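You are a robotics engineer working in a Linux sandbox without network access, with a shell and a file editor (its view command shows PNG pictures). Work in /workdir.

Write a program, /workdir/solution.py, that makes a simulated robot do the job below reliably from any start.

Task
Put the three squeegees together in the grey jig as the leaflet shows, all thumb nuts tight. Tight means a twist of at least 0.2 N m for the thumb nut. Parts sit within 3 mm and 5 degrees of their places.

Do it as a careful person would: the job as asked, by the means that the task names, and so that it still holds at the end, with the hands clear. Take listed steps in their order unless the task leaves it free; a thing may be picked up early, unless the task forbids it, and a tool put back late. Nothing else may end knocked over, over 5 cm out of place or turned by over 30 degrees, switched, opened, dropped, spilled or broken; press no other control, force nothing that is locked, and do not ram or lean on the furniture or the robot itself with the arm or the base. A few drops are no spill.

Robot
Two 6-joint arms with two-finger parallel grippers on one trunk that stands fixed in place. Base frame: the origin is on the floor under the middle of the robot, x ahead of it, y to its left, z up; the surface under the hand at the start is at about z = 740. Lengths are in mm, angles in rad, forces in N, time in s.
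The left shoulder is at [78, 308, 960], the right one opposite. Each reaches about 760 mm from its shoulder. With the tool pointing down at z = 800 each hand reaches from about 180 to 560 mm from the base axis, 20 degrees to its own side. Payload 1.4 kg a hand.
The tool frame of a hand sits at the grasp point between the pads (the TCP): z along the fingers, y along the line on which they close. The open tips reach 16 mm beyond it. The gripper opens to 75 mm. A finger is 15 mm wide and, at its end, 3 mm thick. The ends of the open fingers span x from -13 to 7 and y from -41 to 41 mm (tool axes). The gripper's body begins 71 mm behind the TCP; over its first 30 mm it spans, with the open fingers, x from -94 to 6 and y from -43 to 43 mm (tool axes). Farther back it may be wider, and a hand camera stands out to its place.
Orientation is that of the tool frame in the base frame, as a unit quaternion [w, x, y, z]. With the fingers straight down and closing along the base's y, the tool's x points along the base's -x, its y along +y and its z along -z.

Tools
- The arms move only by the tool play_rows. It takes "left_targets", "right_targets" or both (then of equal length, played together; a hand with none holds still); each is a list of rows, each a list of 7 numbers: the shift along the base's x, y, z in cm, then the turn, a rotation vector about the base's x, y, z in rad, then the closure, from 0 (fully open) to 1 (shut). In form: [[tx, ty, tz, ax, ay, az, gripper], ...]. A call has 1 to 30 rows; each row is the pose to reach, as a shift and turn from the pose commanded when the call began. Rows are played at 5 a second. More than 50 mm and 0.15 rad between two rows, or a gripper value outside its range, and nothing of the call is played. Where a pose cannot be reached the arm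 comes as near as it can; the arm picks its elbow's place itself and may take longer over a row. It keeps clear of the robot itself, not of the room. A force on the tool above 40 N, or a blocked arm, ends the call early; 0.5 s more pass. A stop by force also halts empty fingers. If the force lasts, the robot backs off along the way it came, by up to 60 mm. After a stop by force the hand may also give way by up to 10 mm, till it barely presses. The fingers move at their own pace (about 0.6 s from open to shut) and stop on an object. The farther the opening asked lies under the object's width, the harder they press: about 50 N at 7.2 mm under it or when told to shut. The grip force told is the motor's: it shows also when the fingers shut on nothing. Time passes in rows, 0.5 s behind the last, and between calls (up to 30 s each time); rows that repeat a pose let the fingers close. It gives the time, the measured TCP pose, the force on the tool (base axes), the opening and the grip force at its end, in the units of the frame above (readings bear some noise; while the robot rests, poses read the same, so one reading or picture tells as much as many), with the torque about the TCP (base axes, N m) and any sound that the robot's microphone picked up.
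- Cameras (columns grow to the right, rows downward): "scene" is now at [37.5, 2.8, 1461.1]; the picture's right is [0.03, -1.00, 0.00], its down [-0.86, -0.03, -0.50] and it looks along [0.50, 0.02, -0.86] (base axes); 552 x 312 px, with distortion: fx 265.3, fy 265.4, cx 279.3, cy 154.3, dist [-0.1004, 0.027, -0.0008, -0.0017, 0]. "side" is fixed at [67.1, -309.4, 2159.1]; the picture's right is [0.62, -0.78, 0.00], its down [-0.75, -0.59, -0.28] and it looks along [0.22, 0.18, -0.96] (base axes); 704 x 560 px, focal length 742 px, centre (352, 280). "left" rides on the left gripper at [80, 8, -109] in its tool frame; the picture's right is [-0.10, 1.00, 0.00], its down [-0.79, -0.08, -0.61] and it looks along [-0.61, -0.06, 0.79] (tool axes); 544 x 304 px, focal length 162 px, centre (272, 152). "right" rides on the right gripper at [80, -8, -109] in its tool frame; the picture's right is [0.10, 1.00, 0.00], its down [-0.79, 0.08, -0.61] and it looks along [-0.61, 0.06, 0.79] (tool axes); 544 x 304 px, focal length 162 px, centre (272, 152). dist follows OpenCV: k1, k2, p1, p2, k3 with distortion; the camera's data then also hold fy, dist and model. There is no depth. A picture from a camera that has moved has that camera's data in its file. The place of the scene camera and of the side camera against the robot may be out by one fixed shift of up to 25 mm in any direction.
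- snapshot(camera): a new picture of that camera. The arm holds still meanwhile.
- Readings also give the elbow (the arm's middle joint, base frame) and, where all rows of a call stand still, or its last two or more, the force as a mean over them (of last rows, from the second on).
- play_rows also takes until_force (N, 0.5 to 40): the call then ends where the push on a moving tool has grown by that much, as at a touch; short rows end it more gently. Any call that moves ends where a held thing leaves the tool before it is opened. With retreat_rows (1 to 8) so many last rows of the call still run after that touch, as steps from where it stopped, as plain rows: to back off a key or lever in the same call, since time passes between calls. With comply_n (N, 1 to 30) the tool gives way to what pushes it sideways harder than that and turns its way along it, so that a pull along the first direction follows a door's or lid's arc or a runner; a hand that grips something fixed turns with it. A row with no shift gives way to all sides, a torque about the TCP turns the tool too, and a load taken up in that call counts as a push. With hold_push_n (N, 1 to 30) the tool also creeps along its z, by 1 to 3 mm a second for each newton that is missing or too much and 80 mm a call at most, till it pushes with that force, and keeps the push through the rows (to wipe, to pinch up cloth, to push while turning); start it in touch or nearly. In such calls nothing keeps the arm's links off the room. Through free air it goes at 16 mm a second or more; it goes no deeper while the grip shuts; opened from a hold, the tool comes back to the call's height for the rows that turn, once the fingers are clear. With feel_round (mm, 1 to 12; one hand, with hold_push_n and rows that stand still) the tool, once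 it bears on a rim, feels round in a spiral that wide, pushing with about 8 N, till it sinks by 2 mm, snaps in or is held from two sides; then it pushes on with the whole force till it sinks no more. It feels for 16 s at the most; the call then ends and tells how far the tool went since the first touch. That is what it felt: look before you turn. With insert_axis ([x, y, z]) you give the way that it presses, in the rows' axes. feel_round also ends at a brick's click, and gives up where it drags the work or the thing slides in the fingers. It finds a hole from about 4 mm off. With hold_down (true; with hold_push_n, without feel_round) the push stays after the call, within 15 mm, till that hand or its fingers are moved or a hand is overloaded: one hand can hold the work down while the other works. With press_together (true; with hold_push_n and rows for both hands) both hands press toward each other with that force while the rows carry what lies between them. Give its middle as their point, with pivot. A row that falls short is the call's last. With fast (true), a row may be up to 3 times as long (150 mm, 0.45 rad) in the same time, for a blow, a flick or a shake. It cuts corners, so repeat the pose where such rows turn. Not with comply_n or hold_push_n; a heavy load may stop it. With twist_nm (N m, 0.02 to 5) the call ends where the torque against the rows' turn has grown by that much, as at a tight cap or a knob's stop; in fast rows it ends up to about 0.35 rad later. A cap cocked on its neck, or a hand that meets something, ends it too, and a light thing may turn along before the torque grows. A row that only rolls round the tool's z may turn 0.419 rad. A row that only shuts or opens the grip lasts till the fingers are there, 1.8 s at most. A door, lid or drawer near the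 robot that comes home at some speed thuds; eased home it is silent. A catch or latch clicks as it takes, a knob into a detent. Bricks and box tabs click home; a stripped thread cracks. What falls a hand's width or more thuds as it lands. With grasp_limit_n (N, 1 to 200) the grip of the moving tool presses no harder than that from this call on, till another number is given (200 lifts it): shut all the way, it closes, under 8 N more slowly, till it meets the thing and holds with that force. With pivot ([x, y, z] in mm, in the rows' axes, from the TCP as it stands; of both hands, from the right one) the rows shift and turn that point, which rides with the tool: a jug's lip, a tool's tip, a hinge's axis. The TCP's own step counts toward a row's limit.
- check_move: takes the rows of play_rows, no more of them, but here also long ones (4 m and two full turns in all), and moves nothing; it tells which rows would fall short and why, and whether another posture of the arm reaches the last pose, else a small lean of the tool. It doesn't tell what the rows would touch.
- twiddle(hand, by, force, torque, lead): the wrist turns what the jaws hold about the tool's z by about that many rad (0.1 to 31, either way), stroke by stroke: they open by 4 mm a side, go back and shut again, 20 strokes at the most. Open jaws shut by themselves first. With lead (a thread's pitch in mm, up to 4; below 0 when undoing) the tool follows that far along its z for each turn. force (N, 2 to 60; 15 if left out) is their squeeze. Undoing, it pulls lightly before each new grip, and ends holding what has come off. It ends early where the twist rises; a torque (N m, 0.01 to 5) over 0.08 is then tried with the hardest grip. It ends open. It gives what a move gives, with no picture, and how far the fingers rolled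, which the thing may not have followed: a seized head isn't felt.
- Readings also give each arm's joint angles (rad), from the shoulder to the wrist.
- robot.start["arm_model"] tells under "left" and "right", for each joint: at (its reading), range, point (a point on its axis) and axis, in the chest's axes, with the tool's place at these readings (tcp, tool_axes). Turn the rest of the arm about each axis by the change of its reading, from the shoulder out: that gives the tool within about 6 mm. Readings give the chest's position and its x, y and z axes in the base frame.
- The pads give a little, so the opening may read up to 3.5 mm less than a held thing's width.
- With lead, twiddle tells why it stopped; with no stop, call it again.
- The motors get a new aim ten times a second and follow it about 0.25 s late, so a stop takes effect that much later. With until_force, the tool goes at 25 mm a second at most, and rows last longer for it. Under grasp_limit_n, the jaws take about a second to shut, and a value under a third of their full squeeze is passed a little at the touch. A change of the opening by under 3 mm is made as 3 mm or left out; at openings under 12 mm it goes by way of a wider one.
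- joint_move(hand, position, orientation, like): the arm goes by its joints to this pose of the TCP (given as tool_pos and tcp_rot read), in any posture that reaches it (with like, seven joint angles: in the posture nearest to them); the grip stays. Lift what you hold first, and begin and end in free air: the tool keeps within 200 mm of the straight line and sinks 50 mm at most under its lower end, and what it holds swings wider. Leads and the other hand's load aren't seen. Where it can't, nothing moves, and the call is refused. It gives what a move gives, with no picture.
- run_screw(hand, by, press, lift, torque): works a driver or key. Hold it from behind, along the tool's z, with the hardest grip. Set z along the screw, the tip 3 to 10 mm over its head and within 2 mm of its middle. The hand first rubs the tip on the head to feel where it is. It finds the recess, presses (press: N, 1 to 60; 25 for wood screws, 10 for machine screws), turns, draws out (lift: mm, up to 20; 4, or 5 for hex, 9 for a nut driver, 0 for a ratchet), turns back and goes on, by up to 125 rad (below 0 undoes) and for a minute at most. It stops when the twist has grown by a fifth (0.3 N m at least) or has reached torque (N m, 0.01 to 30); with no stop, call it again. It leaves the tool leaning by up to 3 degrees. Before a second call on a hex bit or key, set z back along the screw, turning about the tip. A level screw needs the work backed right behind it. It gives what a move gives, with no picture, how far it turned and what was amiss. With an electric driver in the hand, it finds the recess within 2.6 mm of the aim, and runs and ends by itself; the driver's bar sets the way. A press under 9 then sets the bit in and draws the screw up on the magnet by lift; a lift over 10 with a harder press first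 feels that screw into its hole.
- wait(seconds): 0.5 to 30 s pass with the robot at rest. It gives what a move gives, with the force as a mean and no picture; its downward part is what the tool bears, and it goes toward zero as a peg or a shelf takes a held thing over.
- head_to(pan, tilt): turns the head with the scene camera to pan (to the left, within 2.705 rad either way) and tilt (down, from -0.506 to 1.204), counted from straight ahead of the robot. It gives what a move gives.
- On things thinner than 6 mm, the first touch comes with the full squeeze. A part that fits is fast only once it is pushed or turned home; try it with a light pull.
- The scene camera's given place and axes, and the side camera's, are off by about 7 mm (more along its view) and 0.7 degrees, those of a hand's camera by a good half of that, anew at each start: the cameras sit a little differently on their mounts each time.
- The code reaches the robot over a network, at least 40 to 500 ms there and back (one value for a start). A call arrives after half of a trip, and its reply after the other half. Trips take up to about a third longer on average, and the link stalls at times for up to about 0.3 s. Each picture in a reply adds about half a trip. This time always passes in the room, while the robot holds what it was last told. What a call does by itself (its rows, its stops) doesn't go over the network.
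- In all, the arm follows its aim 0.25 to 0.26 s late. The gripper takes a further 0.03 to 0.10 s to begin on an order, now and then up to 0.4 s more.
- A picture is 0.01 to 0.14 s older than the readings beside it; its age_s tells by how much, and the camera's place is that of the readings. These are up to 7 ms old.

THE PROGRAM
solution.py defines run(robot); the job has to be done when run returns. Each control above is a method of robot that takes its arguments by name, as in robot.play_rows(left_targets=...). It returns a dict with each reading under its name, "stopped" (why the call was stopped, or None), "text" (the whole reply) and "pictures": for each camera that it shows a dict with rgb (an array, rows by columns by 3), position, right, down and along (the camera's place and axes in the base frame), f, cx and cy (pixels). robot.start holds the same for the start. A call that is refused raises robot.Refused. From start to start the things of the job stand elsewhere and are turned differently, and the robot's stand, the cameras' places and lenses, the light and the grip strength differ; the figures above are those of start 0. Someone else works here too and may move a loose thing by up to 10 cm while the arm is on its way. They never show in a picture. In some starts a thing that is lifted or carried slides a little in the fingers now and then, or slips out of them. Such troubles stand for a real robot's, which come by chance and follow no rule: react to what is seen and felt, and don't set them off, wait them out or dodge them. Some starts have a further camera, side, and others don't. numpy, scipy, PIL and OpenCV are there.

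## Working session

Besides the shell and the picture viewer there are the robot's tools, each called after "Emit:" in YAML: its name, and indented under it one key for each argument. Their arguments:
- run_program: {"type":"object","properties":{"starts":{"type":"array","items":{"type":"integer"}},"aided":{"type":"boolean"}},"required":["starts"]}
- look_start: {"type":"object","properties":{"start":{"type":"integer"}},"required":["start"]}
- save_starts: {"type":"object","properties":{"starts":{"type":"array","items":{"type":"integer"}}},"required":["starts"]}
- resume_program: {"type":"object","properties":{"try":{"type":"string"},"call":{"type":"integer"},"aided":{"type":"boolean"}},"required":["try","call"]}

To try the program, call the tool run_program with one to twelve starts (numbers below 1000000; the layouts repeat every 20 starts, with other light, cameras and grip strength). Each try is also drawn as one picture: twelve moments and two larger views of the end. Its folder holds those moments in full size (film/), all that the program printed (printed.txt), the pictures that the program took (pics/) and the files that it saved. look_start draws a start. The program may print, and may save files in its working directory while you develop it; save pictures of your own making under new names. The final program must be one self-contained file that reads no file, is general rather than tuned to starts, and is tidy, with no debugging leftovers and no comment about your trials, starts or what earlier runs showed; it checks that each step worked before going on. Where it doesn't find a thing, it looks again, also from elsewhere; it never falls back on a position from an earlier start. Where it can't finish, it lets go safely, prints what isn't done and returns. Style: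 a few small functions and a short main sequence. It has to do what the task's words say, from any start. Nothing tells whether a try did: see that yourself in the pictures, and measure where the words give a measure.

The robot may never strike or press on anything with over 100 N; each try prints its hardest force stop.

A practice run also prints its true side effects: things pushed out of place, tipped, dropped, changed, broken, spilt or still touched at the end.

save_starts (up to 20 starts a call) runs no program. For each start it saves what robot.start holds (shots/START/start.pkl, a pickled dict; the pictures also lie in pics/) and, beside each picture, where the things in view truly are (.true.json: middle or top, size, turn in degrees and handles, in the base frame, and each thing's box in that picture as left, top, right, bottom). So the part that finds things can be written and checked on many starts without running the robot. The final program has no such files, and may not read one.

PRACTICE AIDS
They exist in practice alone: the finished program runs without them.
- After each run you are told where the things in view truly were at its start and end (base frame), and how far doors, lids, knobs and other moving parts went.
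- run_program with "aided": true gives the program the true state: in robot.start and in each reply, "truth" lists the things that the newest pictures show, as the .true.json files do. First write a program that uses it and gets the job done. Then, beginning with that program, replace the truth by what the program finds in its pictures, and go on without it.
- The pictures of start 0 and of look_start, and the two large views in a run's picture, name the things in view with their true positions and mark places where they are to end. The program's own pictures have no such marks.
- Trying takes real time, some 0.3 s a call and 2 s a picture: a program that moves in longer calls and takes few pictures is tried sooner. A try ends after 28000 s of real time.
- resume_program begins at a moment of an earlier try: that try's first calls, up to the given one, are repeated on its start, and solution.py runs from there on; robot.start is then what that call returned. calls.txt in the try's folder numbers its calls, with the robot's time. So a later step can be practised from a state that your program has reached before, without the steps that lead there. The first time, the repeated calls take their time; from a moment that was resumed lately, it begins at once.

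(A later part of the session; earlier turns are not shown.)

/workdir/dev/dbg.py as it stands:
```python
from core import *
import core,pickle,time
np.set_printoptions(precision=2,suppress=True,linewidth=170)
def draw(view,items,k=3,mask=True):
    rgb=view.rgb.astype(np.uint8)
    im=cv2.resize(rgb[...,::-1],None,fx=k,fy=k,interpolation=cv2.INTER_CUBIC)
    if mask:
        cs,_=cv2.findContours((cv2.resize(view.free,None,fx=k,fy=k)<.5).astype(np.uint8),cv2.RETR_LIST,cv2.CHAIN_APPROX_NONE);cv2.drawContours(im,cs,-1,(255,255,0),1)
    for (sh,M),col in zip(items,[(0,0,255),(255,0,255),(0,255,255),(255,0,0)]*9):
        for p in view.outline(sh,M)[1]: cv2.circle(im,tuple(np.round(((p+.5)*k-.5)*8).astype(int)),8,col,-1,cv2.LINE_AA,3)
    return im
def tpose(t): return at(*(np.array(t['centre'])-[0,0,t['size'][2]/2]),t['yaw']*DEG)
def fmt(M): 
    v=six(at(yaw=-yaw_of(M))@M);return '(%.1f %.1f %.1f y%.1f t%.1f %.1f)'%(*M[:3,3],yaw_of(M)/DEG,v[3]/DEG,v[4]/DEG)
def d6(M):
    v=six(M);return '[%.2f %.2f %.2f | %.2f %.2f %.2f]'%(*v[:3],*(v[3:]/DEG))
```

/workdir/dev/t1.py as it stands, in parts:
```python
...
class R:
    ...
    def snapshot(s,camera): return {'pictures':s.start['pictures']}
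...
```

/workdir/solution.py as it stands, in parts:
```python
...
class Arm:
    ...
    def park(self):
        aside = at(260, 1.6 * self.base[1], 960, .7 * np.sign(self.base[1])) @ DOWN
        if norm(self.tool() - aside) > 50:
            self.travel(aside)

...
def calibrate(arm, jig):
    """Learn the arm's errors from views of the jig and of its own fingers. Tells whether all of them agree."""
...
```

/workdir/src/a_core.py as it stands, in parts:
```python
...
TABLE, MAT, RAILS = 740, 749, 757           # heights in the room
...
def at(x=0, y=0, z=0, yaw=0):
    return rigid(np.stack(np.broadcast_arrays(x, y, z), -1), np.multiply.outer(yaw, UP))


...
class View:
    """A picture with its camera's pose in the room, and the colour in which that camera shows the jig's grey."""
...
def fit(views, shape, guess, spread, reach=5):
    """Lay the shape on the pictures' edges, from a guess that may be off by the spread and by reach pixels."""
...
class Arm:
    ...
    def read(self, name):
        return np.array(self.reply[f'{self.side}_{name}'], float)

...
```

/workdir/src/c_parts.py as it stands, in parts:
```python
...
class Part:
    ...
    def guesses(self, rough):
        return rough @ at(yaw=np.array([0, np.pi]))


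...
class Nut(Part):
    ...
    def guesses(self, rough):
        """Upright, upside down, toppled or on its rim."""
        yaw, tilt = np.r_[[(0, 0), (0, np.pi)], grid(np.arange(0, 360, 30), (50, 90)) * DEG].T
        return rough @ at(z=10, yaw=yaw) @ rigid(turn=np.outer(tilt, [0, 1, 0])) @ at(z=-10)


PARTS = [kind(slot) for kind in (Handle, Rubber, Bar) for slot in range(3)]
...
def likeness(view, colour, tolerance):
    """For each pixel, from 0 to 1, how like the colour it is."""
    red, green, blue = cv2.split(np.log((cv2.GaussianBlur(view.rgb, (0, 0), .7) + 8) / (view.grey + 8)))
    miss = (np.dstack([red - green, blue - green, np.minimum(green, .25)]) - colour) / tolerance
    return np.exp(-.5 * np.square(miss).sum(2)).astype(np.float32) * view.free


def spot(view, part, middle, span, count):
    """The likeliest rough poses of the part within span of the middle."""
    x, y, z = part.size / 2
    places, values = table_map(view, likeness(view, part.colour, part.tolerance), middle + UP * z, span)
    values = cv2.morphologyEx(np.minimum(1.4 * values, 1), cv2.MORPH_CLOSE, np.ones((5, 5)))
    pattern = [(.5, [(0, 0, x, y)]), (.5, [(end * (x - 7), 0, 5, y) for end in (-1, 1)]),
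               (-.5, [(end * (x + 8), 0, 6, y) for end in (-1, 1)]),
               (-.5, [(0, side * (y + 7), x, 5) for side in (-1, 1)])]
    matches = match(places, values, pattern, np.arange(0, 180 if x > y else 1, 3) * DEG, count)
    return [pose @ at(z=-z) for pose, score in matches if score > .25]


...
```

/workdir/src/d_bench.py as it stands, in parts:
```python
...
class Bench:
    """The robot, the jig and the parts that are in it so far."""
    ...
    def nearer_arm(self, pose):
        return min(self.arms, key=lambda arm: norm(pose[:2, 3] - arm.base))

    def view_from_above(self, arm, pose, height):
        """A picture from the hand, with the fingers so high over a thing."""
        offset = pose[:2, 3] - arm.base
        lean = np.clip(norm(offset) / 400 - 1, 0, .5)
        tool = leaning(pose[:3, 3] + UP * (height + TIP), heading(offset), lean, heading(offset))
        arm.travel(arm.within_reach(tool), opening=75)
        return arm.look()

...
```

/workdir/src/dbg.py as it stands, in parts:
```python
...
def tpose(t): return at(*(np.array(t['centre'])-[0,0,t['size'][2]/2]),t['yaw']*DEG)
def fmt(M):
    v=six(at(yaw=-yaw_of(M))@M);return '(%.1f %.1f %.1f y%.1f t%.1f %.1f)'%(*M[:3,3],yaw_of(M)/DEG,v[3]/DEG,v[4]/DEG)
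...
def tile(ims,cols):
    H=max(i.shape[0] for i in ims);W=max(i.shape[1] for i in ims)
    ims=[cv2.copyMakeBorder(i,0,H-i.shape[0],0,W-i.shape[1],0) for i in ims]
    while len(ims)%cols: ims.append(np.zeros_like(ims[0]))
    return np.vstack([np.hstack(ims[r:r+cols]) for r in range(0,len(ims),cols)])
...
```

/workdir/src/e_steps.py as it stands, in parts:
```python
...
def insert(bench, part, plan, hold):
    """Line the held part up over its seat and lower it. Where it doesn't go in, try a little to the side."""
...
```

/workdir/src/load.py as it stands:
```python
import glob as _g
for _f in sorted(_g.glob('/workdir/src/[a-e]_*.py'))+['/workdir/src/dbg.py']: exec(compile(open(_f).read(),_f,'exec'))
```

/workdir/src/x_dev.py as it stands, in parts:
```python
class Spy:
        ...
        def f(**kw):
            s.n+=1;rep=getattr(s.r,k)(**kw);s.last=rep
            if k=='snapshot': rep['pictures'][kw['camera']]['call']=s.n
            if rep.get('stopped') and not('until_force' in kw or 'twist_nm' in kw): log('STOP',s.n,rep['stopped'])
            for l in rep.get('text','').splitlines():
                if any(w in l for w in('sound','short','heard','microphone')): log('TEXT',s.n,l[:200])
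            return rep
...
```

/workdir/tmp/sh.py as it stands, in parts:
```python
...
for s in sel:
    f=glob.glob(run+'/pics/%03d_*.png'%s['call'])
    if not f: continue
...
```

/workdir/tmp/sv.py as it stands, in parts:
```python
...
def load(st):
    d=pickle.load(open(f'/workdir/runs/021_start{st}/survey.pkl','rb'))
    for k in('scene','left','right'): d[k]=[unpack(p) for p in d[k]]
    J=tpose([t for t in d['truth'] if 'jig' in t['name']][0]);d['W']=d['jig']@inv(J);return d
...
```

```bash
cd /workdir && cat runs/024_start0/log.txt | cut -c1-170
```

```text
== prepare_arm  t 0.0
jig (503.5 -72.9 740.0 y-90.4 t0.0 -0.1) 0.99
cal left 15 0.97 1.0 [  0.87 -19.03   2.15] [ 0.83 -0.25  0.16 -0.36  0.14  0.12 -1.24 -2.49  1.  ] [-3.64 -1.57 -0.48] [0.23 0.14 0.17]
jig (503.5 -72.9 740.0 y-90.4 t0.0 -0.1) 0.99
== prepare_arm  t 49.1
jig (503.5 -72.9 740.0 y-90.4 t0.0 -0.1) 0.99
cal right 15 0.85 1.0 [  9.55 -18.47   0.93] [-0.6  -0.64  0.01  0.    0.36  0.67  1.04  1.27  1.61] [ 0.24 -1.71 -2.52] [-0.92 -2.23 -0.53]
jig (503.5 -72.9 740.0 y-90.4 t0.0 -0.1) 0.99
CHECKPOINT 73
== fetch_jig t 99.3
jig (503.5 -72.9 740.0 y-90.4 t0.0 -0.1) 0.99
   ~77 pull  0.98 [0.0 0.5 -0.3 | 0.1 0.0 0.1] (504.0 -72.9 739.7 y-90.3 t0.1 -0.1)
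  lowered [-0.0 -0.3 2.0 | -0.1 -0.0 -0.1] [0.2 0.1 0.9] None
  drag 0.06 [-0.08 -1.95 -0.75] [2.4 0.5 0.4] [0.05 1.17 0.46]
  drag 0.12 [ 6.18 -0.54 -0.98] [3.2 0.2 1.1] [-3.66  1.46  1.07]
  drag 0.18 [12.15 -0.06 -0.71] [ 6.1 -0.9  3.2] [-10.88   1.4    1.86]
  drag 0.24 [18.51  0.45 -0.72] [ 8.8 -2.3  3.8] [-21.72   0.9    3.38]
  drag 0.29 [19.92  4.16 -0.59] [ 9.1 -4.6  4.5] [-33.2   -1.87   5.49]
  drag 0.35 [16.07  7.88  0.36] [11.3 -0.2  6.2] [-42.29  -6.82   7.21]
  drag 0.41 [10.27  7.39 -0.34] [12.   0.3  7. ] [-47.96 -11.56   8.99]
  drag 0.47 [ 9.07  6.82 -0.63] [12.4  1.2 -0.4] [-52.9  -16.18  10.67]
  drag 0.53 [ 0.29  3.53 -0.04] [10.   1.5 -0.1] [-52.81 -18.97  11.07]
  drag 0.59 [-2.78  0.54  0.3 ] [13.4  0.9  7.8] [-51.01 -20.12  10.55]
  drag 0.65 [-0.06 -0.67  0.73] [11.9  0.3  8.3] [-50.65 -20.41  10.32]
  drag 0.71 [ 1.76 -0.15  0.68] [14.3 -0.2  9.6] [-51.32 -21.08  10.16]
  drag 0.76 [ 7.36 -0.04  0.3 ] [16.4 -2.3  9.3] [-55.05 -21.86  10.94]
  drag 0.82 [5.76 0.65 0.47] [15.4 -0.8 10.5] [-57.91 -23.02  11.42]
  drag 0.88 [-7.84 -3.29 -1.37] [11.3  0.3  0.9] [-53.2  -22.03  11.25]
  drag 0.94 [-16.72 -11.54  -0.29] [ 7.8  1.4 -0.6] [-43.4  -16.34   9.55]
  drag 1.0 [-40.72 -17.59   8.02] [ 0.7 -0.3  0.2] [-19.06  -6.69   3.57]
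  drag 1.0 [-26.53  -9.99   4.84] [-1.4 -0.3  0.3] [-3.11 -0.68  0.78]
  drag 1.0 [-24.35  -9.31   3.84] [-5.4  1.7  0.3] [11.77  4.99 -0.43]
  drag 1.0 [-16.75  -5.21   4.06] [-5.7  0.4  0.9] [22.08  8.17 -1.68]
TROUBLE the jig does not come nearer
== fetch_jig t 142.8
jig (376.9 -74.7 740.0 y-92.0 t0.1 -0.0) 0.99
CHECKPOINT 105
== place short handle t 147.4
   ~109 examine short handle 0.66 [0.6 2.3 1.6 | 0.6 0.8 -178.7] (445.7 216.6 750.6 y-88.7 t-0.5 0.4)
 plan left (458.6 218.9 776.6 y-88.7 t0.0 -0.0) (300.0 -70.0 781.9 y-92.0 t0.1 -0.0) 0.11
   ~111 pick short handle 0.83 [1.9 -0.4 -0.4 | -0.1 0.2 -0.2] 
   ~113 pick short handle 0.85 [-0.3 0.3 0.2 | 0.1 -0.1 0.2] 
  lowered [1.1 -0.8 -0.3 | -0.0 0.0 -0.3] [-0.1  0.7  0.3] None
  gripped -0.3 29.0 [-0.8 0.4 0.4 | 0.1 0.1 -0.0]
   ~118 hold short handle 0.86 [-0.8 0.1 0.4 | 0.1 0.4 -0.0] 
   ~118 jig  0.95 [1.9 1.2 -0.9 | 0.0 -0.3 0.2] 
   ~118 seat  0 [0.0 0.0 -0.0 | -0.0 0.0 0.0] 
  line (0, 0) 3.79 28.2 [-2.2 -2.9 28.0 | -0.0 0.5 0.1]
   ~120 hold short handle 0.87 [-0.7 0.2 0.3 | 0.2 0.2 0.0] 
   ~120 jig  0.93 [-0.8 -0.2 -0.8 | -0.1 0.1 -0.0] 
   ~120 seat  0 [0.0 0.0 0.0 | -0.0 0.0 0.0] 
  line (0, 0) 1.43 15.5 [0.9 -1.1 15.3 | 0.2 -0.3 0.2]
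   ~122 hold short handle 0.87 [-0.7 0.1 0.3 | 0.2 0.2 0.0] 
   ~122 jig  0.98 [-0.3 0.0 0.2 | 0.0 0.0 0.1] 
   ~122 seat  0 [0.0 0.0 0.0 | -0.0 0.0 0.0] 
  line (0, 0) 0.46 14.4 [0.3 -0.2 14.3 | 0.1 -0.3 0.3]
  lowered [1.3 -0.2 1.4 | -0.1 0.1 -0.1] [-0.5 -0.1  3. ] None
   ~124 hold short handle 0.78 [-0.6 0.1 0.2 | 0.0 0.1 0.1] 
   ~124 jig  0.96 [1.0 -0.9 -0.4 | 0.1 0.0 -0.2] 
   ~124 seat  0 [0.0 0.0 0.0 | -0.0 -0.0 -0.0] 
  down 0.96 0.8
   ~127 jig  0.85 [-0.2 0.2 0.8 | -0.1 -0.1 0.1] 
   ~127 seat  0 [0.0 0.0 0.0 | 0.0 -0.0 -0.0] 
   ~127 seated short handle 0.87 [0.5 0.7 0.7 | 0.4 0.1 0.0] 
CHECKPOINT 128
== place medium handle t 180.8
   ~134 examine medium handle 0.58 [4.3 1.3 1.0 | 3.1 -0.0 -177.8] (534.7 196.3 750.0 y-87.8 t0.1 2.0)
   ~149 examine medium handle 0.54 [-2.6 -8.0 -6.6 | -22.2 -0.7 1.3] (542.0 241.4 742.4 y91.4 t-22.2 -0.4)
   ~152 examine medium handle 0.69 [-0.6 -3.2 3.0 | -2.3 1.8 179.3] (631.2 271.4 752.0 y-90.6 t1.1 1.5)
 stopover left (611.7 321.6 783.8 y-0.6 t0.0 -20.0) (432.0 154.0 749.0 y-91.9 t0.0 0.0) (413.8 204.6 780.8 y-1.9 t0.0 -20.0) 0.82
   ~157 pick medium handle 0.71 [-2.0 -1.9 0.8 | 0.2 0.8 -0.6] 
   ~159 pick medium handle 0.72 [-0.1 -0.1 0.1 | 0.1 -0.0 -0.1] 
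  lowered [0.7 0.2 0.5 | -0.1 0.0 -0.1] [0.3 0.6 0.3] None
  gripped 0.7 0.0 [0.6 -0.5 -0.6 | -0.0 0.2 0.1]
TROUBLE the medium handle is not in the fingers
== place medium handle t 258.1
   ~168 examine medium handle 0.58 [4.4 -0.1 1.6 | 2.7 0.3 -177.8] (534.1 196.4 750.6 y-87.9 t-0.2 1.7)
   ~183 examine medium handle 0.52 [-2.4 -7.9 -6.5 | -21.7 -1.3 1.4] (541.9 241.6 742.5 y91.7 t-21.7 -1.0)
   ~193 examine medium handle 0.83 [-1.8 0.5 1.5 | 0.4 -0.1 -178.9] (533.5 218.2 750.5 y-88.9 t0.0 0.2)
 plan left (546.4 221.3 776.3 y-88.9 t-0.0 -5.0) (395.4 -73.9 780.8 y-91.9 t-0.0 -5.2) 0.2
   ~195 pick medium handle 0.88 [2.3 -0.4 0.5 | 0.2 0.0 -0.0] 
   ~197 pick medium handle 0.87 [-0.4 -0.4 -0.1 | -0.0 0.0 0.1] 
   ~199 pick medium handle 0.85 [-0.0 -0.0 0.1 | -0.0 0.0 0.0] 
  lowered [0.8 0.2 1.7 | 0.2 0.1 -0.2] [-0.4  0.7  0.6] None
  gripped 1.7 29.0 [-0.8 0.3 -0.3 | -0.1 -0.1 0.2]
   ~205 hold medium handle 0.75 [-0.5 0.3 2.9 | 0.3 -1.5 0.3] 
   ~205 jig  0.78 [-1.0 1.4 -0.4 | 0.2 0.1 0.2] 
   ~205 seat  0 [0.0 0.0 -0.0 | 0.0 -0.0 -0.0] 
  line (0, 0) 2.18 31.3 [1.9 -1.0 29.7 | -0.1 -1.7 0.1]
   ~207 hold medium handle 0.9 [-1.1 0.1 1.2 | -0.3 0.1 0.2] 
   ~207 jig  0.76 [1.5 -0.8 0.3 | 0.1 -0.1 -0.2] 
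   ~207 seat  0 [0.0 0.0 0.0 | 0.0 0.0 0.0] 
  line (0, 0) 1.93 13.5 [-1.3 1.3 12.1 | -0.6 1.5 0.1]
   ~209 hold medium handle 0.89 [-1.1 0.1 1.1 | -0.3 0.1 0.2] 
   ~209 jig  0.75 [0.5 -0.7 0.2 | -0.1 -0.1 -0.1] 
   ~209 seat  0 [0.0 0.0 -0.0 | 0.0 0.0 0.0] 
  line (0, 0) 1.56 12.6 [-1.1 1.0 12.2 | 0.1 0.5 0.1]
   ~211 hold medium handle 0.87 [-1.1 0.1 1.1 | -0.4 0.2 0.2] 
   ~211 jig  0.76 [-0.0 1.2 1.0 | 0.1 -0.1 0.1] 
   ~211 seat  0 [0.0 0.0 0.0 | -0.0 0.0 -0.0] 
  line (0, 0) 0.5 12.6 [-0.3 -0.2 12.5 | -0.1 0.1 0.1]
  lowered [0.0 0.4 1.0 | -0.1 0.1 0.1] [-0.6  1.2 -1.4] None
   ~213 hold medium handle 0.85 [-1.0 0.1 1.2 | -0.3 -0.0 0.2] 
   ~213 jig  0.77 [-0.8 -0.2 -1.1 | -0.1 0.1 0.0] 
   ~213 seat  0 [-0.0 0.0 0.0 | 0.0 -0.0 -0.0] 
  down 0.99 1.4
   ~216 jig  0.72 [0.1 0.4 0.8 | 0.1 -0.1 0.0] 
   ~216 seat  0 [0.0 -0.0 0.0 | -0.0 -0.0 0.0] 
   ~216 seated medium handle 0.86 [0.7 0.5 0.7 | 0.0 -0.0 0.0] 
CHECKPOINT 217
== place long handle t 353.4
   ~243 examine long handle 0.85 [-4.1 1.7 3.4 | 0.9 -1.3 -178.3] (632.0 298.0 752.4 y-91.3 t0.8 0.6)
 stopover left (610.5 228.5 784.1 y-1.3 t-0.0 -20.0) (450.0 216.0 749.0 y-91.9 t0.0 0.0) (427.7 146.7 780.8 y-1.9 t0.0 -20.0) 0.81
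   ~248 pick long handle 0.83 [0.3 0.2 1.0 | 1.0 0.6 0.2] 
   ~250 pick long handle 0.78 [2.0 -2.4 2.2 | -0.7 -0.9 -1.3] 
   ~252 pick long handle 0.76 [-0.2 1.4 -2.6 | 0.4 0.6 0.7] 
  lowered [-0.0 0.3 1.0 | -0.2 0.0 -0.1] [-1.  -0.5  0. ] None
  gripped 0.9 4.6 [-0.1 -0.6 -0.7 | 0.0 -0.1 0.1]
  lowered [1.9 -0.1 2.6 | -0.1 -0.0 -0.2] [-0.9  0.2  0.3] stopped in row 2 (left hand): the force on the tool changed by as much as was asked; the commanded pose now lie
TROUBLE the long handle cannot be taken as it lies
== place long handle t 446.6
   ~266 examine long handle 0.52 [3.1 -6.1 -7.1 | -18.9 -0.9 -0.8] (456.1 195.1 741.9 y89.3 t-18.9 -1.0)
   ~269 examine long handle 0.51 [2.7 -5.3 -6.2 | -19.7 0.1 -1.1] (457.3 240.7 742.8 y88.9 t-19.7 -0.0)
   ~272 examine long handle 0.42 [-6.8 -4.7 -6.7 | -19.0 0.9 -1.3] (454.7 155.2 742.3 y88.5 t-19.0 0.7)
   ~277 examine long handle 0.53 [5.9 -4.2 -6.7 | -19.2 -0.9 -0.9] (456.2 205.9 742.3 y89.2 t-19.2 -1.0)
   ~280 examine long handle 0.5 [-1.5 -4.7 -6.7 | -19.2 0.4 -1.1] (456.7 240.5 742.3 y88.9 t-19.2 0.2)
   ~283 examine long handle 0.41 [-14.5 -5.3 -8.0 | -18.6 -0.6 -1.0] (455.3 153.5 741.0 y89.2 t-18.6 -0.7)
   ~290 examine long handle 0.5 [-1.5 -5.2 -6.7 | -19.9 0.2 -1.1] (457.2 240.5 742.3 y88.9 t-19.9 -0.0)
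   ~293 examine long handle 0.5 [7.1 -7.4 -7.1 | -19.7 0.6 -1.2] (457.4 241.1 741.9 y88.7 t-19.7 0.4)
   ~296 examine long handle 0.51 [8.3 -4.1 -7.4 | -18.0 0.3 -1.1] (456.1 240.3 741.6 y88.9 t-18.0 0.1)
   ~303 examine long handle 0.4 [-9.5 -5.1 -8.3 | -18.8 -1.4 -1.0] (455.1 150.5 740.7 y89.3 t-18.8 -1.6)
   ~306 examine long handle 0.6 [2.5 0.8 1.3 | -0.7 3.9 179.0] (451.2 216.5 750.3 y-91.0 t2.5 0.5)
 plan left (464.3 222.8 774.1 y-91.0 t0.0 -30.0) (491.4 -73.7 780.1 y-92.1 t0.4 -30.4) 1.82
   ~308 pick long handle 0.93 [1.9 -1.5 -0.1 | 0.2 0.0 -0.2] 
   ~310 pick long handle 0.89 [0.2 0.0 0.1 | 0.1 -0.0 -0.0] 
   ~312 pick long handle 0.89 [-0.0 0.0 0.1 | -0.0 0.0 -0.0] 
  lowered [-0.5 -0.0 1.1 | -0.0 0.1 0.1] [-0.5 -0.6  2.6] None
  gripped 0.7 29.3 [0.1 0.5 -1.2 | 0.3 -0.1 -0.1]
   ~318 hold long handle 0.79 [0.1 0.2 -0.5 | 0.0 -0.0 -0.2] 
   ~318 jig  0.72 [-0.3 1.2 0.1 | 0.2 0.1 -0.1] 
   ~318 seat  0 [-0.0 0.0 -0.0 | 0.0 -0.0 -0.0] 
  line (0, 0) 1.9 24.5 [-0.6 -1.3 24.4 | -0.1 -0.0 -0.2]
   ~320 hold long handle 0.81 [0.1 0.2 -0.4 | -0.0 -0.1 -0.2] 
   ~320 jig  0.71 [0.1 -0.7 0.1 | -0.2 0.1 -0.0] 
   ~320 seat  0 [-0.0 -0.0 0.0 | 0.0 0.0 0.0] 
  line (0, 0) 1.63 14.7 [-1.4 -0.6 14.7 | -0.2 -0.0 -0.1]
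   ~322 hold long handle 0.82 [0.1 0.2 -0.4 | -0.0 -0.1 -0.2] 
   ~322 jig  0.69 [0.5 -0.0 0.1 | 0.1 -0.0 -0.1] 
   ~322 seat  0 [0.0 -0.0 0.0 | -0.0 -0.0 -0.0] 
  line (0, 0) 1.74 13.1 [-1.4 -0.8 13.1 | -0.3 -0.0 -0.0]
   ~324 hold long handle 0.79 [0.1 0.1 -0.5 | -0.1 -0.1 -0.2] 
   ~324 jig  0.7 [0.4 -0.3 0.1 | 0.1 -0.0 -0.1] 
   ~324 seat  0 [0.0 0.0 0.0 | 0.0 -0.0 -0.0] 
  line (0, 0) 1.76 13.0 [-1.4 -0.8 13.0 | -0.3 -0.0 -0.0]
   ~326 hold long handle 0.81 [0.1 0.2 -0.4 | 0.0 -0.1 -0.2] 
   ~326 jig  0.7 [0.3 -0.3 -0.2 | 0.0 -0.0 -0.1] 
   ~326 seat  0 [0.0 0.0 0.0 | 0.0 0.0 0.0] 
  line (0, 0) 0.9 14.0 [-0.3 0.9 13.8 | -0.0 -0.1 0.0]
  lowered [0.0 0.3 2.5 | 0.0 -0.1 0.2] [ 0.9 -1.8  1. ] stopped in row 1 (left hand): the force on the tool changed by as much as was asked; the commanded pose now lies o
   ~330 hold long handle 0.83 [0.1 0.1 -0.4 | -0.1 -0.2 -0.1] 
   ~330 jig  0.68 [-0.4 0.0 0.4 | -0.0 0.0 0.2] 
   ~330 seat  0 [0.0 0.0 0.0 | 0.0 -0.0 -0.0] 
  down 0.61 1.0
   ~333 jig  0.62 [0.2 -0.0 0.0 | 0.1 0.1 -0.1] 
   ~333 seat  0 [0.0 -0.0 0.0 | -0.0 0.0 0.0] 
   ~333 seated long handle 0.94 [0.4 -0.2 0.4 | 0.4 -0.2 0.1] 
```

View /workdir/runs/024_start0/film.png

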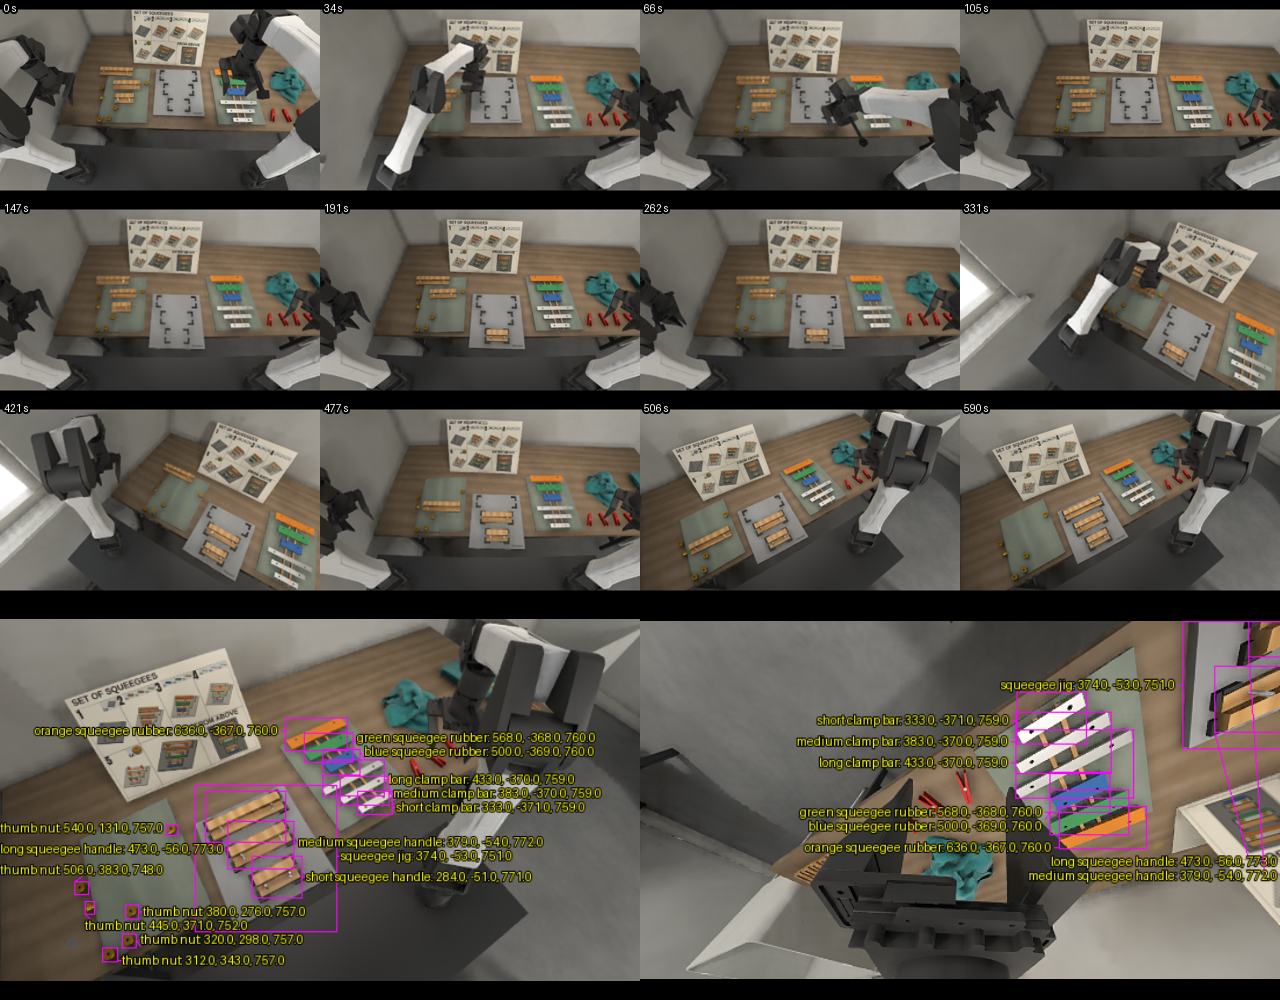

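```bash
cd /workdir && python3 tmp/sh.py 024 109 134 149 152 193 243 266 269 306 k=1.5 crop=130,100,420,304 c=3
```

```text
3
```

```bash
cd /workdir && ls runs/024_start0/pics | grep png | tr '\n' ' '
```

```text
000_left.png 000_right.png 000_scene.png 000_side.png 005_scene.png 007_left.png 010_left.png 012_left.png 015_left.png 017_left.png 019_left.png 022_left.png 024_left.png 026_left.png 029_left.png 031_left.png 033_left.png 036_left.png 038_left.png 040_left.png 044_scene.png 046_scene.png 048_right.png 051_right.png 053_right.png 056_right.png 058_right.png 060_right.png 063_right.png 066_right.png 068_right.png 071_right.png 073_right.png 076_right.png 078_right.png 081_right.png 083_right.png 087_scene.png 090_scene.png 093_right.png 125_scene.png 128_scene.png 130_left.png 133_left.png 135_left.png 141_left.png 143_left.png 145_left.png 147_left.png 150_left.png 156_scene.png 158_left.png 162_left.png 164_left.png 168_left.png 170_left.png 173_scene.png 175_left.png 179_left.png 182_scene.png 184_left.png 186_left.png 194_scene.png 196_left.png 199_left.png 202_left.png 205_left.png 207_left.png 211_scene.png 213_left.png 216_left.png 219_left.png 222_left.png 224_left.png 226_left.png 229_left.png 231_left.png 237_left.png 239_left.png 241_left.png 243_left.png 246_left.png 249_left.png 254_scene.png 256_left.png 258_left.png 261_left.png 264_left.png 267_right.png 270_scene.png 272_left.png 274_left.png 277_left.png 281_scene.png 283_left.png 285_left.png 287_left.png 300_scene.png 302_left.png 305_left.png 308_left.png 312_scene.png 314_left.png 317_left.png 320_left.png 324_scene.png 326_left.png 328_left.png 331_left.png 334_left.png 338_left.png 340_left.png 342_left.png 345_left.png 347_left.png 349_left.png 351_left.png 358_left.png 360_left.png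 362_left.png 364_left.png 366_left.png 370_left.png 373_left.png 
```

```bash
cd /workdir && python3 - <<'E'
p='tmp/sh.py';s=open(p).read()
s=s.replace("""ims={}
""","""ims={}
sys.path.insert(0,'/workdir/tmp');from pm import picmap;PM=picmap(run)
""").replace("""f=glob.glob(run+'/pics/%03d_*.png'%s['call'])""","""f=[PM[s['call']]]""")
open(p,'w').write(s)
open('tmp/pm.py','w').write('''import glob,os
def picmap(run):
    calls=[int(l.split()[0]) for l in open(run+'/calls.txt') if 'snapshot' in l]
    pics=sorted((f for f in glob.glob(run+'/pics/*.png') if not os.path.basename(f).startswith('000')),key=lambda f:int(os.path.basename(f).split('_')[0]))
    return dict(zip(calls[::-1],pics[::-1]))
''')
E
python3 tmp/sh.py 024 109 134 149 152 193 243 266 269 306 k=1.5 crop=130,100,420,304 c=3
```

```text
9
```

View /workdir/tmp/m.png

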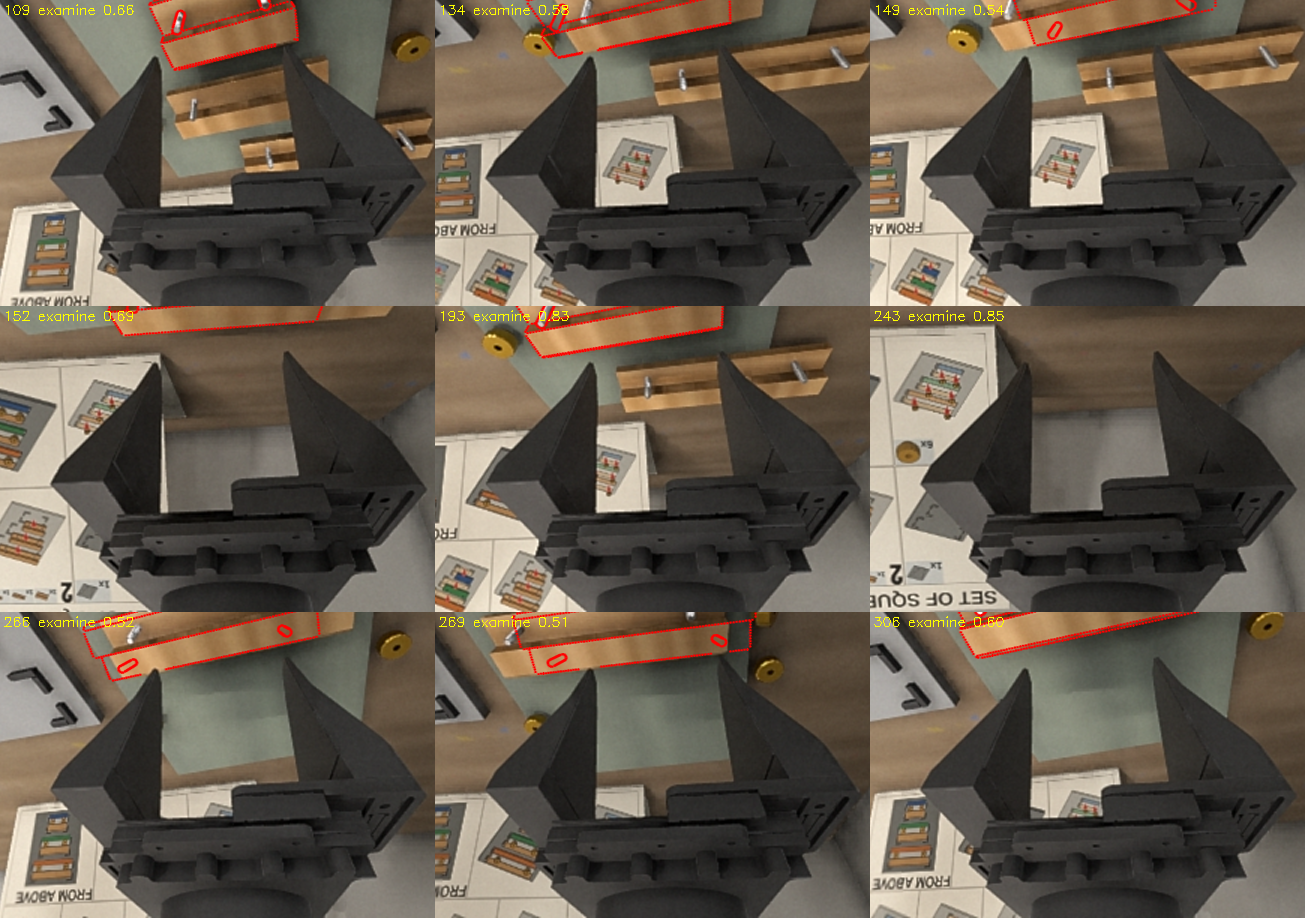

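```bash
cd /workdir && cat > tmp/rv.py <<'E'
exec(open('/workdir/src/load.py').read())
sys.path.insert(0,'/workdir/tmp');from pm import picmap
def log(*a):pass
def shot(*a):pass
def rundir(r): return glob.glob('/workdir/runs/'+r+'*')[0]
def shots(r):
    run=rundir(r);S=pickle.load(open(run+'/shots.pkl','rb'));PM=picmap(run)
    for s in S: s['file']=PM.get(s['call']);s['run']=os.path.basename(run)
    return S
def picture(f):
    d=json.load(open(f[:-4]+'.json'));d['rgb']=cv2.imread(f)[...,::-1].copy();return d
def view_of(s):
    v=View(picture(s['file']),s['cam'],s['grey']);v.free=np.unpackbits(s['free'])[:v.free.size].reshape(v.free.shape).astype(np.float32);return v
PART={p.name:p for p in PARTS}
def grey3(a): return cv2.cvtColor((np.clip(a,0,1)*255).astype(np.uint8),cv2.COLOR_GRAY2BGR)
def bgr(v): return np.clip(v.rgb[...,::-1],0,255).astype(np.uint8)
E
python3 - <<'E'
exec(open('/workdir/tmp/rv.py').read())
S={s['call']:s for s in shots('024') if s['tag']=='examine'};ims=[]
for c in(134,152,266):
    v=view_of(S[c]);p=PART[S[c]['name']]
    r,g,b=cv2.split(np.log((cv2.GaussianBlur(v.rgb,(0,0),.7)+8)/(v.grey+8)))
    ims+=[i[:190,110:430] for i in(bgr(v),grey3(likeness(v,p.colour,p.tolerance)),grey3((r-g)/.5),grey3((g-b)/.8))]
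    print(v.grey)
cv2.imwrite('/workdir/tmp/m.png',tile(ims,4))
E
```

```text
[169.18 165.9  162.  ]
[169.18 165.9  162.  ]
[169.18 165.9  162.  ]
```

View /workdir/tmp/m.png

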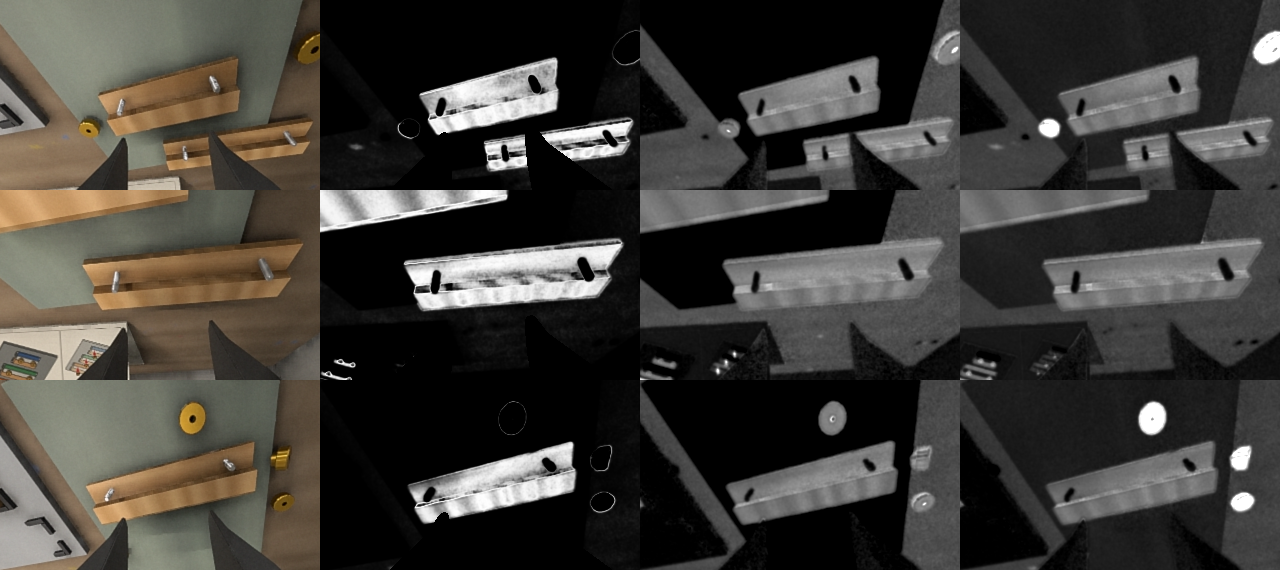

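```bash
cd /workdir && python3 - <<'E'
p='src/c_parts.py';s=open(p).read()
s=s.replace('''    """The likeliest rough poses of the part within span of the middle."""''','''    """The likeliest rough poses of the part within span of the middle, each with a score of up to 1."""''')
s=s.replace("return [pose @ at(z=-z) for pose, score in matches if score > .25]","return [(pose @ at(z=-z), score) for pose, score in matches if score > .25]")
open(p,'w').write(s)
E
python3 - <<'E'
exec(open('/workdir/tmp/rv.py').read())
for s in shots('024'):
    if s['tag']!='examine':continue
    v=view_of(s);out=str(s['call'])
    for p in PARTS[:3]:
        near=spot(v,p,np.r_[s['guess'][:2,3],MAT],[p.size[0]/2+70]*2,1)
        if not near: out+=' | none';continue
        rough,sc=near[0]
        fs=[fit([v],p.shape,g,p.spread,8) for g in p.guesses(rough)];fs=sorted([fit([v],p.shape,f.pose,p.spread,4) for f in fs],key=lambda f:-f.share)
        out+=' | %s %.2f: %.2f/%.2f %s'%(p.name[0],sc,fs[0].share,fs[1].share,fmt(fs[0].pose))
    print(out)
E
```

```text
109 | s 0.87: 0.69/0.46 (445.7 216.6 750.6 y-88.7 t-0.6 0.3) | m 0.61: 0.28/0.28 (499.3 243.1 745.0 y-179.7 t1.6 14.7) | l 0.48: 0.65/0.43 (673.4 292.6 720.0 y98.3 t-18.6 -4.6)
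134 | s 0.62: 0.60/0.51 (531.9 242.9 752.9 y-86.3 t-1.0 4.4) | m 0.83: 0.83/0.58 (534.0 219.2 750.5 y-88.6 t0.3 0.4) | l 0.53: 0.57/0.55 (536.7 195.4 746.9 y-87.4 t1.6 3.0)
149 | s 0.64: 0.55/0.52 (531.0 242.4 753.1 y-85.4 t-1.1 5.7) | m 0.83: 0.84/0.59 (533.5 218.6 750.3 y-88.6 t0.2 0.4) | l 0.55: 0.87/0.46 (629.7 296.3 752.2 y-91.8 t0.4 -0.0)
152 | s 0.43: 0.57/0.40 (628.4 249.3 753.7 y-94.3 t-0.9 -3.4) | m 0.42: 0.68/0.45 (631.5 271.2 751.7 y-90.6 t1.4 1.5) | l 0.53: 0.83/0.46 (631.6 297.4 752.5 y-91.4 t0.9 0.5)
168 | s 0.61: 0.66/0.52 (532.0 243.8 752.3 y-88.4 t-0.8 0.7) | m 0.83: 0.82/0.58 (533.7 219.5 750.7 y-88.5 t0.3 0.5) | l 0.53: 0.60/0.52 (536.5 195.6 746.9 y-87.3 t1.6 3.1)
183 | s 0.64: 0.63/0.53 (532.4 244.0 751.3 y-88.7 t-0.6 0.4) | m 0.83: 0.82/0.61 (533.5 219.3 750.5 y-88.6 t-0.0 0.5) | l 0.54: 0.82/0.43 (630.5 296.8 751.9 y-91.6 t0.7 0.2)
193 | s 0.64: 0.67/0.53 (532.1 242.8 751.8 y-89.1 t-0.8 -0.2) | m 0.82: 0.84/0.60 (533.4 218.2 750.5 y-88.9 t0.0 0.2) | l 0.55: 0.55/0.47 (543.5 196.1 741.2 y91.9 t-22.1 -1.7)
243 | s 0.49: 0.72/0.37 (630.0 248.9 752.9 y-91.6 t0.1 0.2) | m 0.48: 0.76/0.49 (630.9 273.1 752.7 y-91.1 t0.5 0.9) | l 0.59: 0.85/0.53 (632.0 298.0 752.4 y-91.3 t0.8 0.6)
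266 | s 0.63: 0.44/0.38 (453.2 161.8 740.7 y-93.0 t0.3 -3.5) | m 0.68: 0.49/0.47 (456.9 242.0 742.3 y89.2 t-19.1 -0.8) | l 0.84: 0.62/0.55 (450.0 216.5 750.5 y-90.9 t0.1 0.5)
269 | s 0.66: 0.42/0.40 (457.7 268.3 743.0 y89.7 t-19.8 -2.0) | m 0.65: 0.49/0.48 (457.3 242.8 742.7 y89.1 t-19.7 -0.6) | l 0.82: 0.74/0.55 (449.7 217.3 750.2 y-91.1 t-1.5 0.1)
272 | s 0.67: 0.46/0.44 (451.7 173.0 747.0 y-92.6 t4.1 -2.7) | m 0.67: 0.51/0.49 (455.6 189.5 741.9 y88.8 t-19.0 0.2) | l 0.87: 0.60/0.53 (450.1 215.1 750.4 y-90.9 t1.3 1.0)
277 | s 0.63: 0.57/0.38 (448.9 166.6 749.8 y-90.5 t-1.2 1.9) | m 0.70: 0.48/0.45 (456.7 242.3 742.6 y89.1 t-19.0 -0.6) | l 0.86: 0.58/0.53 (450.6 217.2 750.4 y-91.0 t1.5 0.3)
280 | s 0.68: 0.42/0.41 (457.1 267.5 742.4 y89.0 t-19.0 -0.2) | m 0.66: 0.49/0.45 (456.7 242.5 742.3 y89.0 t-19.2 -0.2) | l 0.84: 0.64/0.54 (449.9 217.2 750.2 y-91.1 t-0.1 0.1)
283 | s 0.66: 0.47/0.44 (451.8 174.4 746.8 y-92.1 t3.4 -1.8) | m 0.67: 0.51/0.47 (455.8 191.3 741.5 y89.1 t-18.4 -0.7) | l 0.88: 0.60/0.54 (450.7 216.4 750.2 y-90.9 t1.8 0.7)
290 | s 0.69: 0.42/0.41 (457.6 267.5 742.8 y88.8 t-20.1 0.4) | m 0.66: 0.48/0.48 (452.4 241.7 746.7 y-87.6 t1.1 8.0) | l 0.84: 0.70/0.54 (450.0 216.9 750.3 y-91.2 t-0.1 0.2)
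293 | s 0.68: 0.45/0.42 (452.3 268.2 749.0 y-86.9 t2.6 9.5) | m 0.66: 0.50/0.47 (457.4 242.8 741.8 y89.1 t-19.5 -0.5) | l 0.84: 0.74/0.54 (449.5 217.2 750.0 y-91.1 t-1.5 0.2)
296 | s 0.69: 0.43/0.40 (453.3 267.7 747.8 y-90.9 t3.9 0.8) | m 0.68: 0.48/0.48 (456.1 242.1 741.7 y89.0 t-18.0 -0.3) | l 0.86: 0.60/0.54 (450.8 216.6 750.1 y-91.1 t2.3 0.3)
303 | s 0.67: 0.46/0.44 (451.2 163.9 744.6 y-94.6 t0.5 -7.8) | m 0.67: 0.49/0.48 (455.5 190.1 741.9 y89.1 t-18.7 -1.0) | l 0.87: 0.57/0.53 (450.5 215.3 750.2 y-90.9 t1.9 1.0)
306 | s 0.70: 0.45/0.42 (452.4 267.3 749.8 y-91.6 t2.2 -1.1) | m 0.68: 0.51/0.49 (452.6 241.8 748.4 y-90.3 t2.9 2.4) | l 0.86: 0.60/0.54 (451.2 216.5 750.4 y-91.0 t2.5 0.5)
```

```bash
cd /workdir && python3 - <<'E'
p='src/d_bench.py';s=open(p).read()
s=s.replace("lean = np.clip(norm(offset) / 400 - 1, 0, .5)","lean = np.clip(norm(offset) / 1000 - .15, 0, .5)")
open(p,'w').write(s)
E
cat > src/x_look.py <<'E'
def log(*a):pass
def run(robot):
    b=Bench(robot);rng=np.random.default_rng(0);out=[]
    def truth():
        T={}
        for pan in(0,.5,-.5):
            for a in b.arms:a.park()
            robot.head_to(pan=pan,tilt=1.)
            for t in robot.snapshot(camera='scene')['truth']: T[t['name'],tuple(t['centre'])]=t
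        return list(T.values())
    def jig():
        for a in b.arms:a.park()
        robot.head_to(pan=0,tilt=1.)
        return tpose([t for t in robot.snapshot(camera='scene')['truth'] if 'jig' in t['name']][0])
    for a in b.arms:
        for k in range(2):
            J=jig();ok=calibrate(a,J)
            if ok and norm(jig()-J)<2:break
    for t in sorted(truth(),key=lambda t:t['centre'][1]):
        if 'jig' in t['name']:continue
        P=at(*(t['centre'][:2]+rng.uniform(-8,8,2)),MAT);a=b.nearer_arm(P);nut='nut' in t['name']
        h=(20 if 'handle' in t['name'] else 16 if nut else 6)+18+t['size'][0]/5
        v=b.view_from_above(a,P,h);out.append(dict(t=t,rough=P,data=v.data,pose=v.pose,grey=v.grey,free=v.free.astype(np.uint8)))
    pickle.dump(out,open('look.pkl','wb'))
E
(cat src/[a-e]_*.py src/dbg.py src/x_look.py) > solution.py
```

```text
(no output)
```

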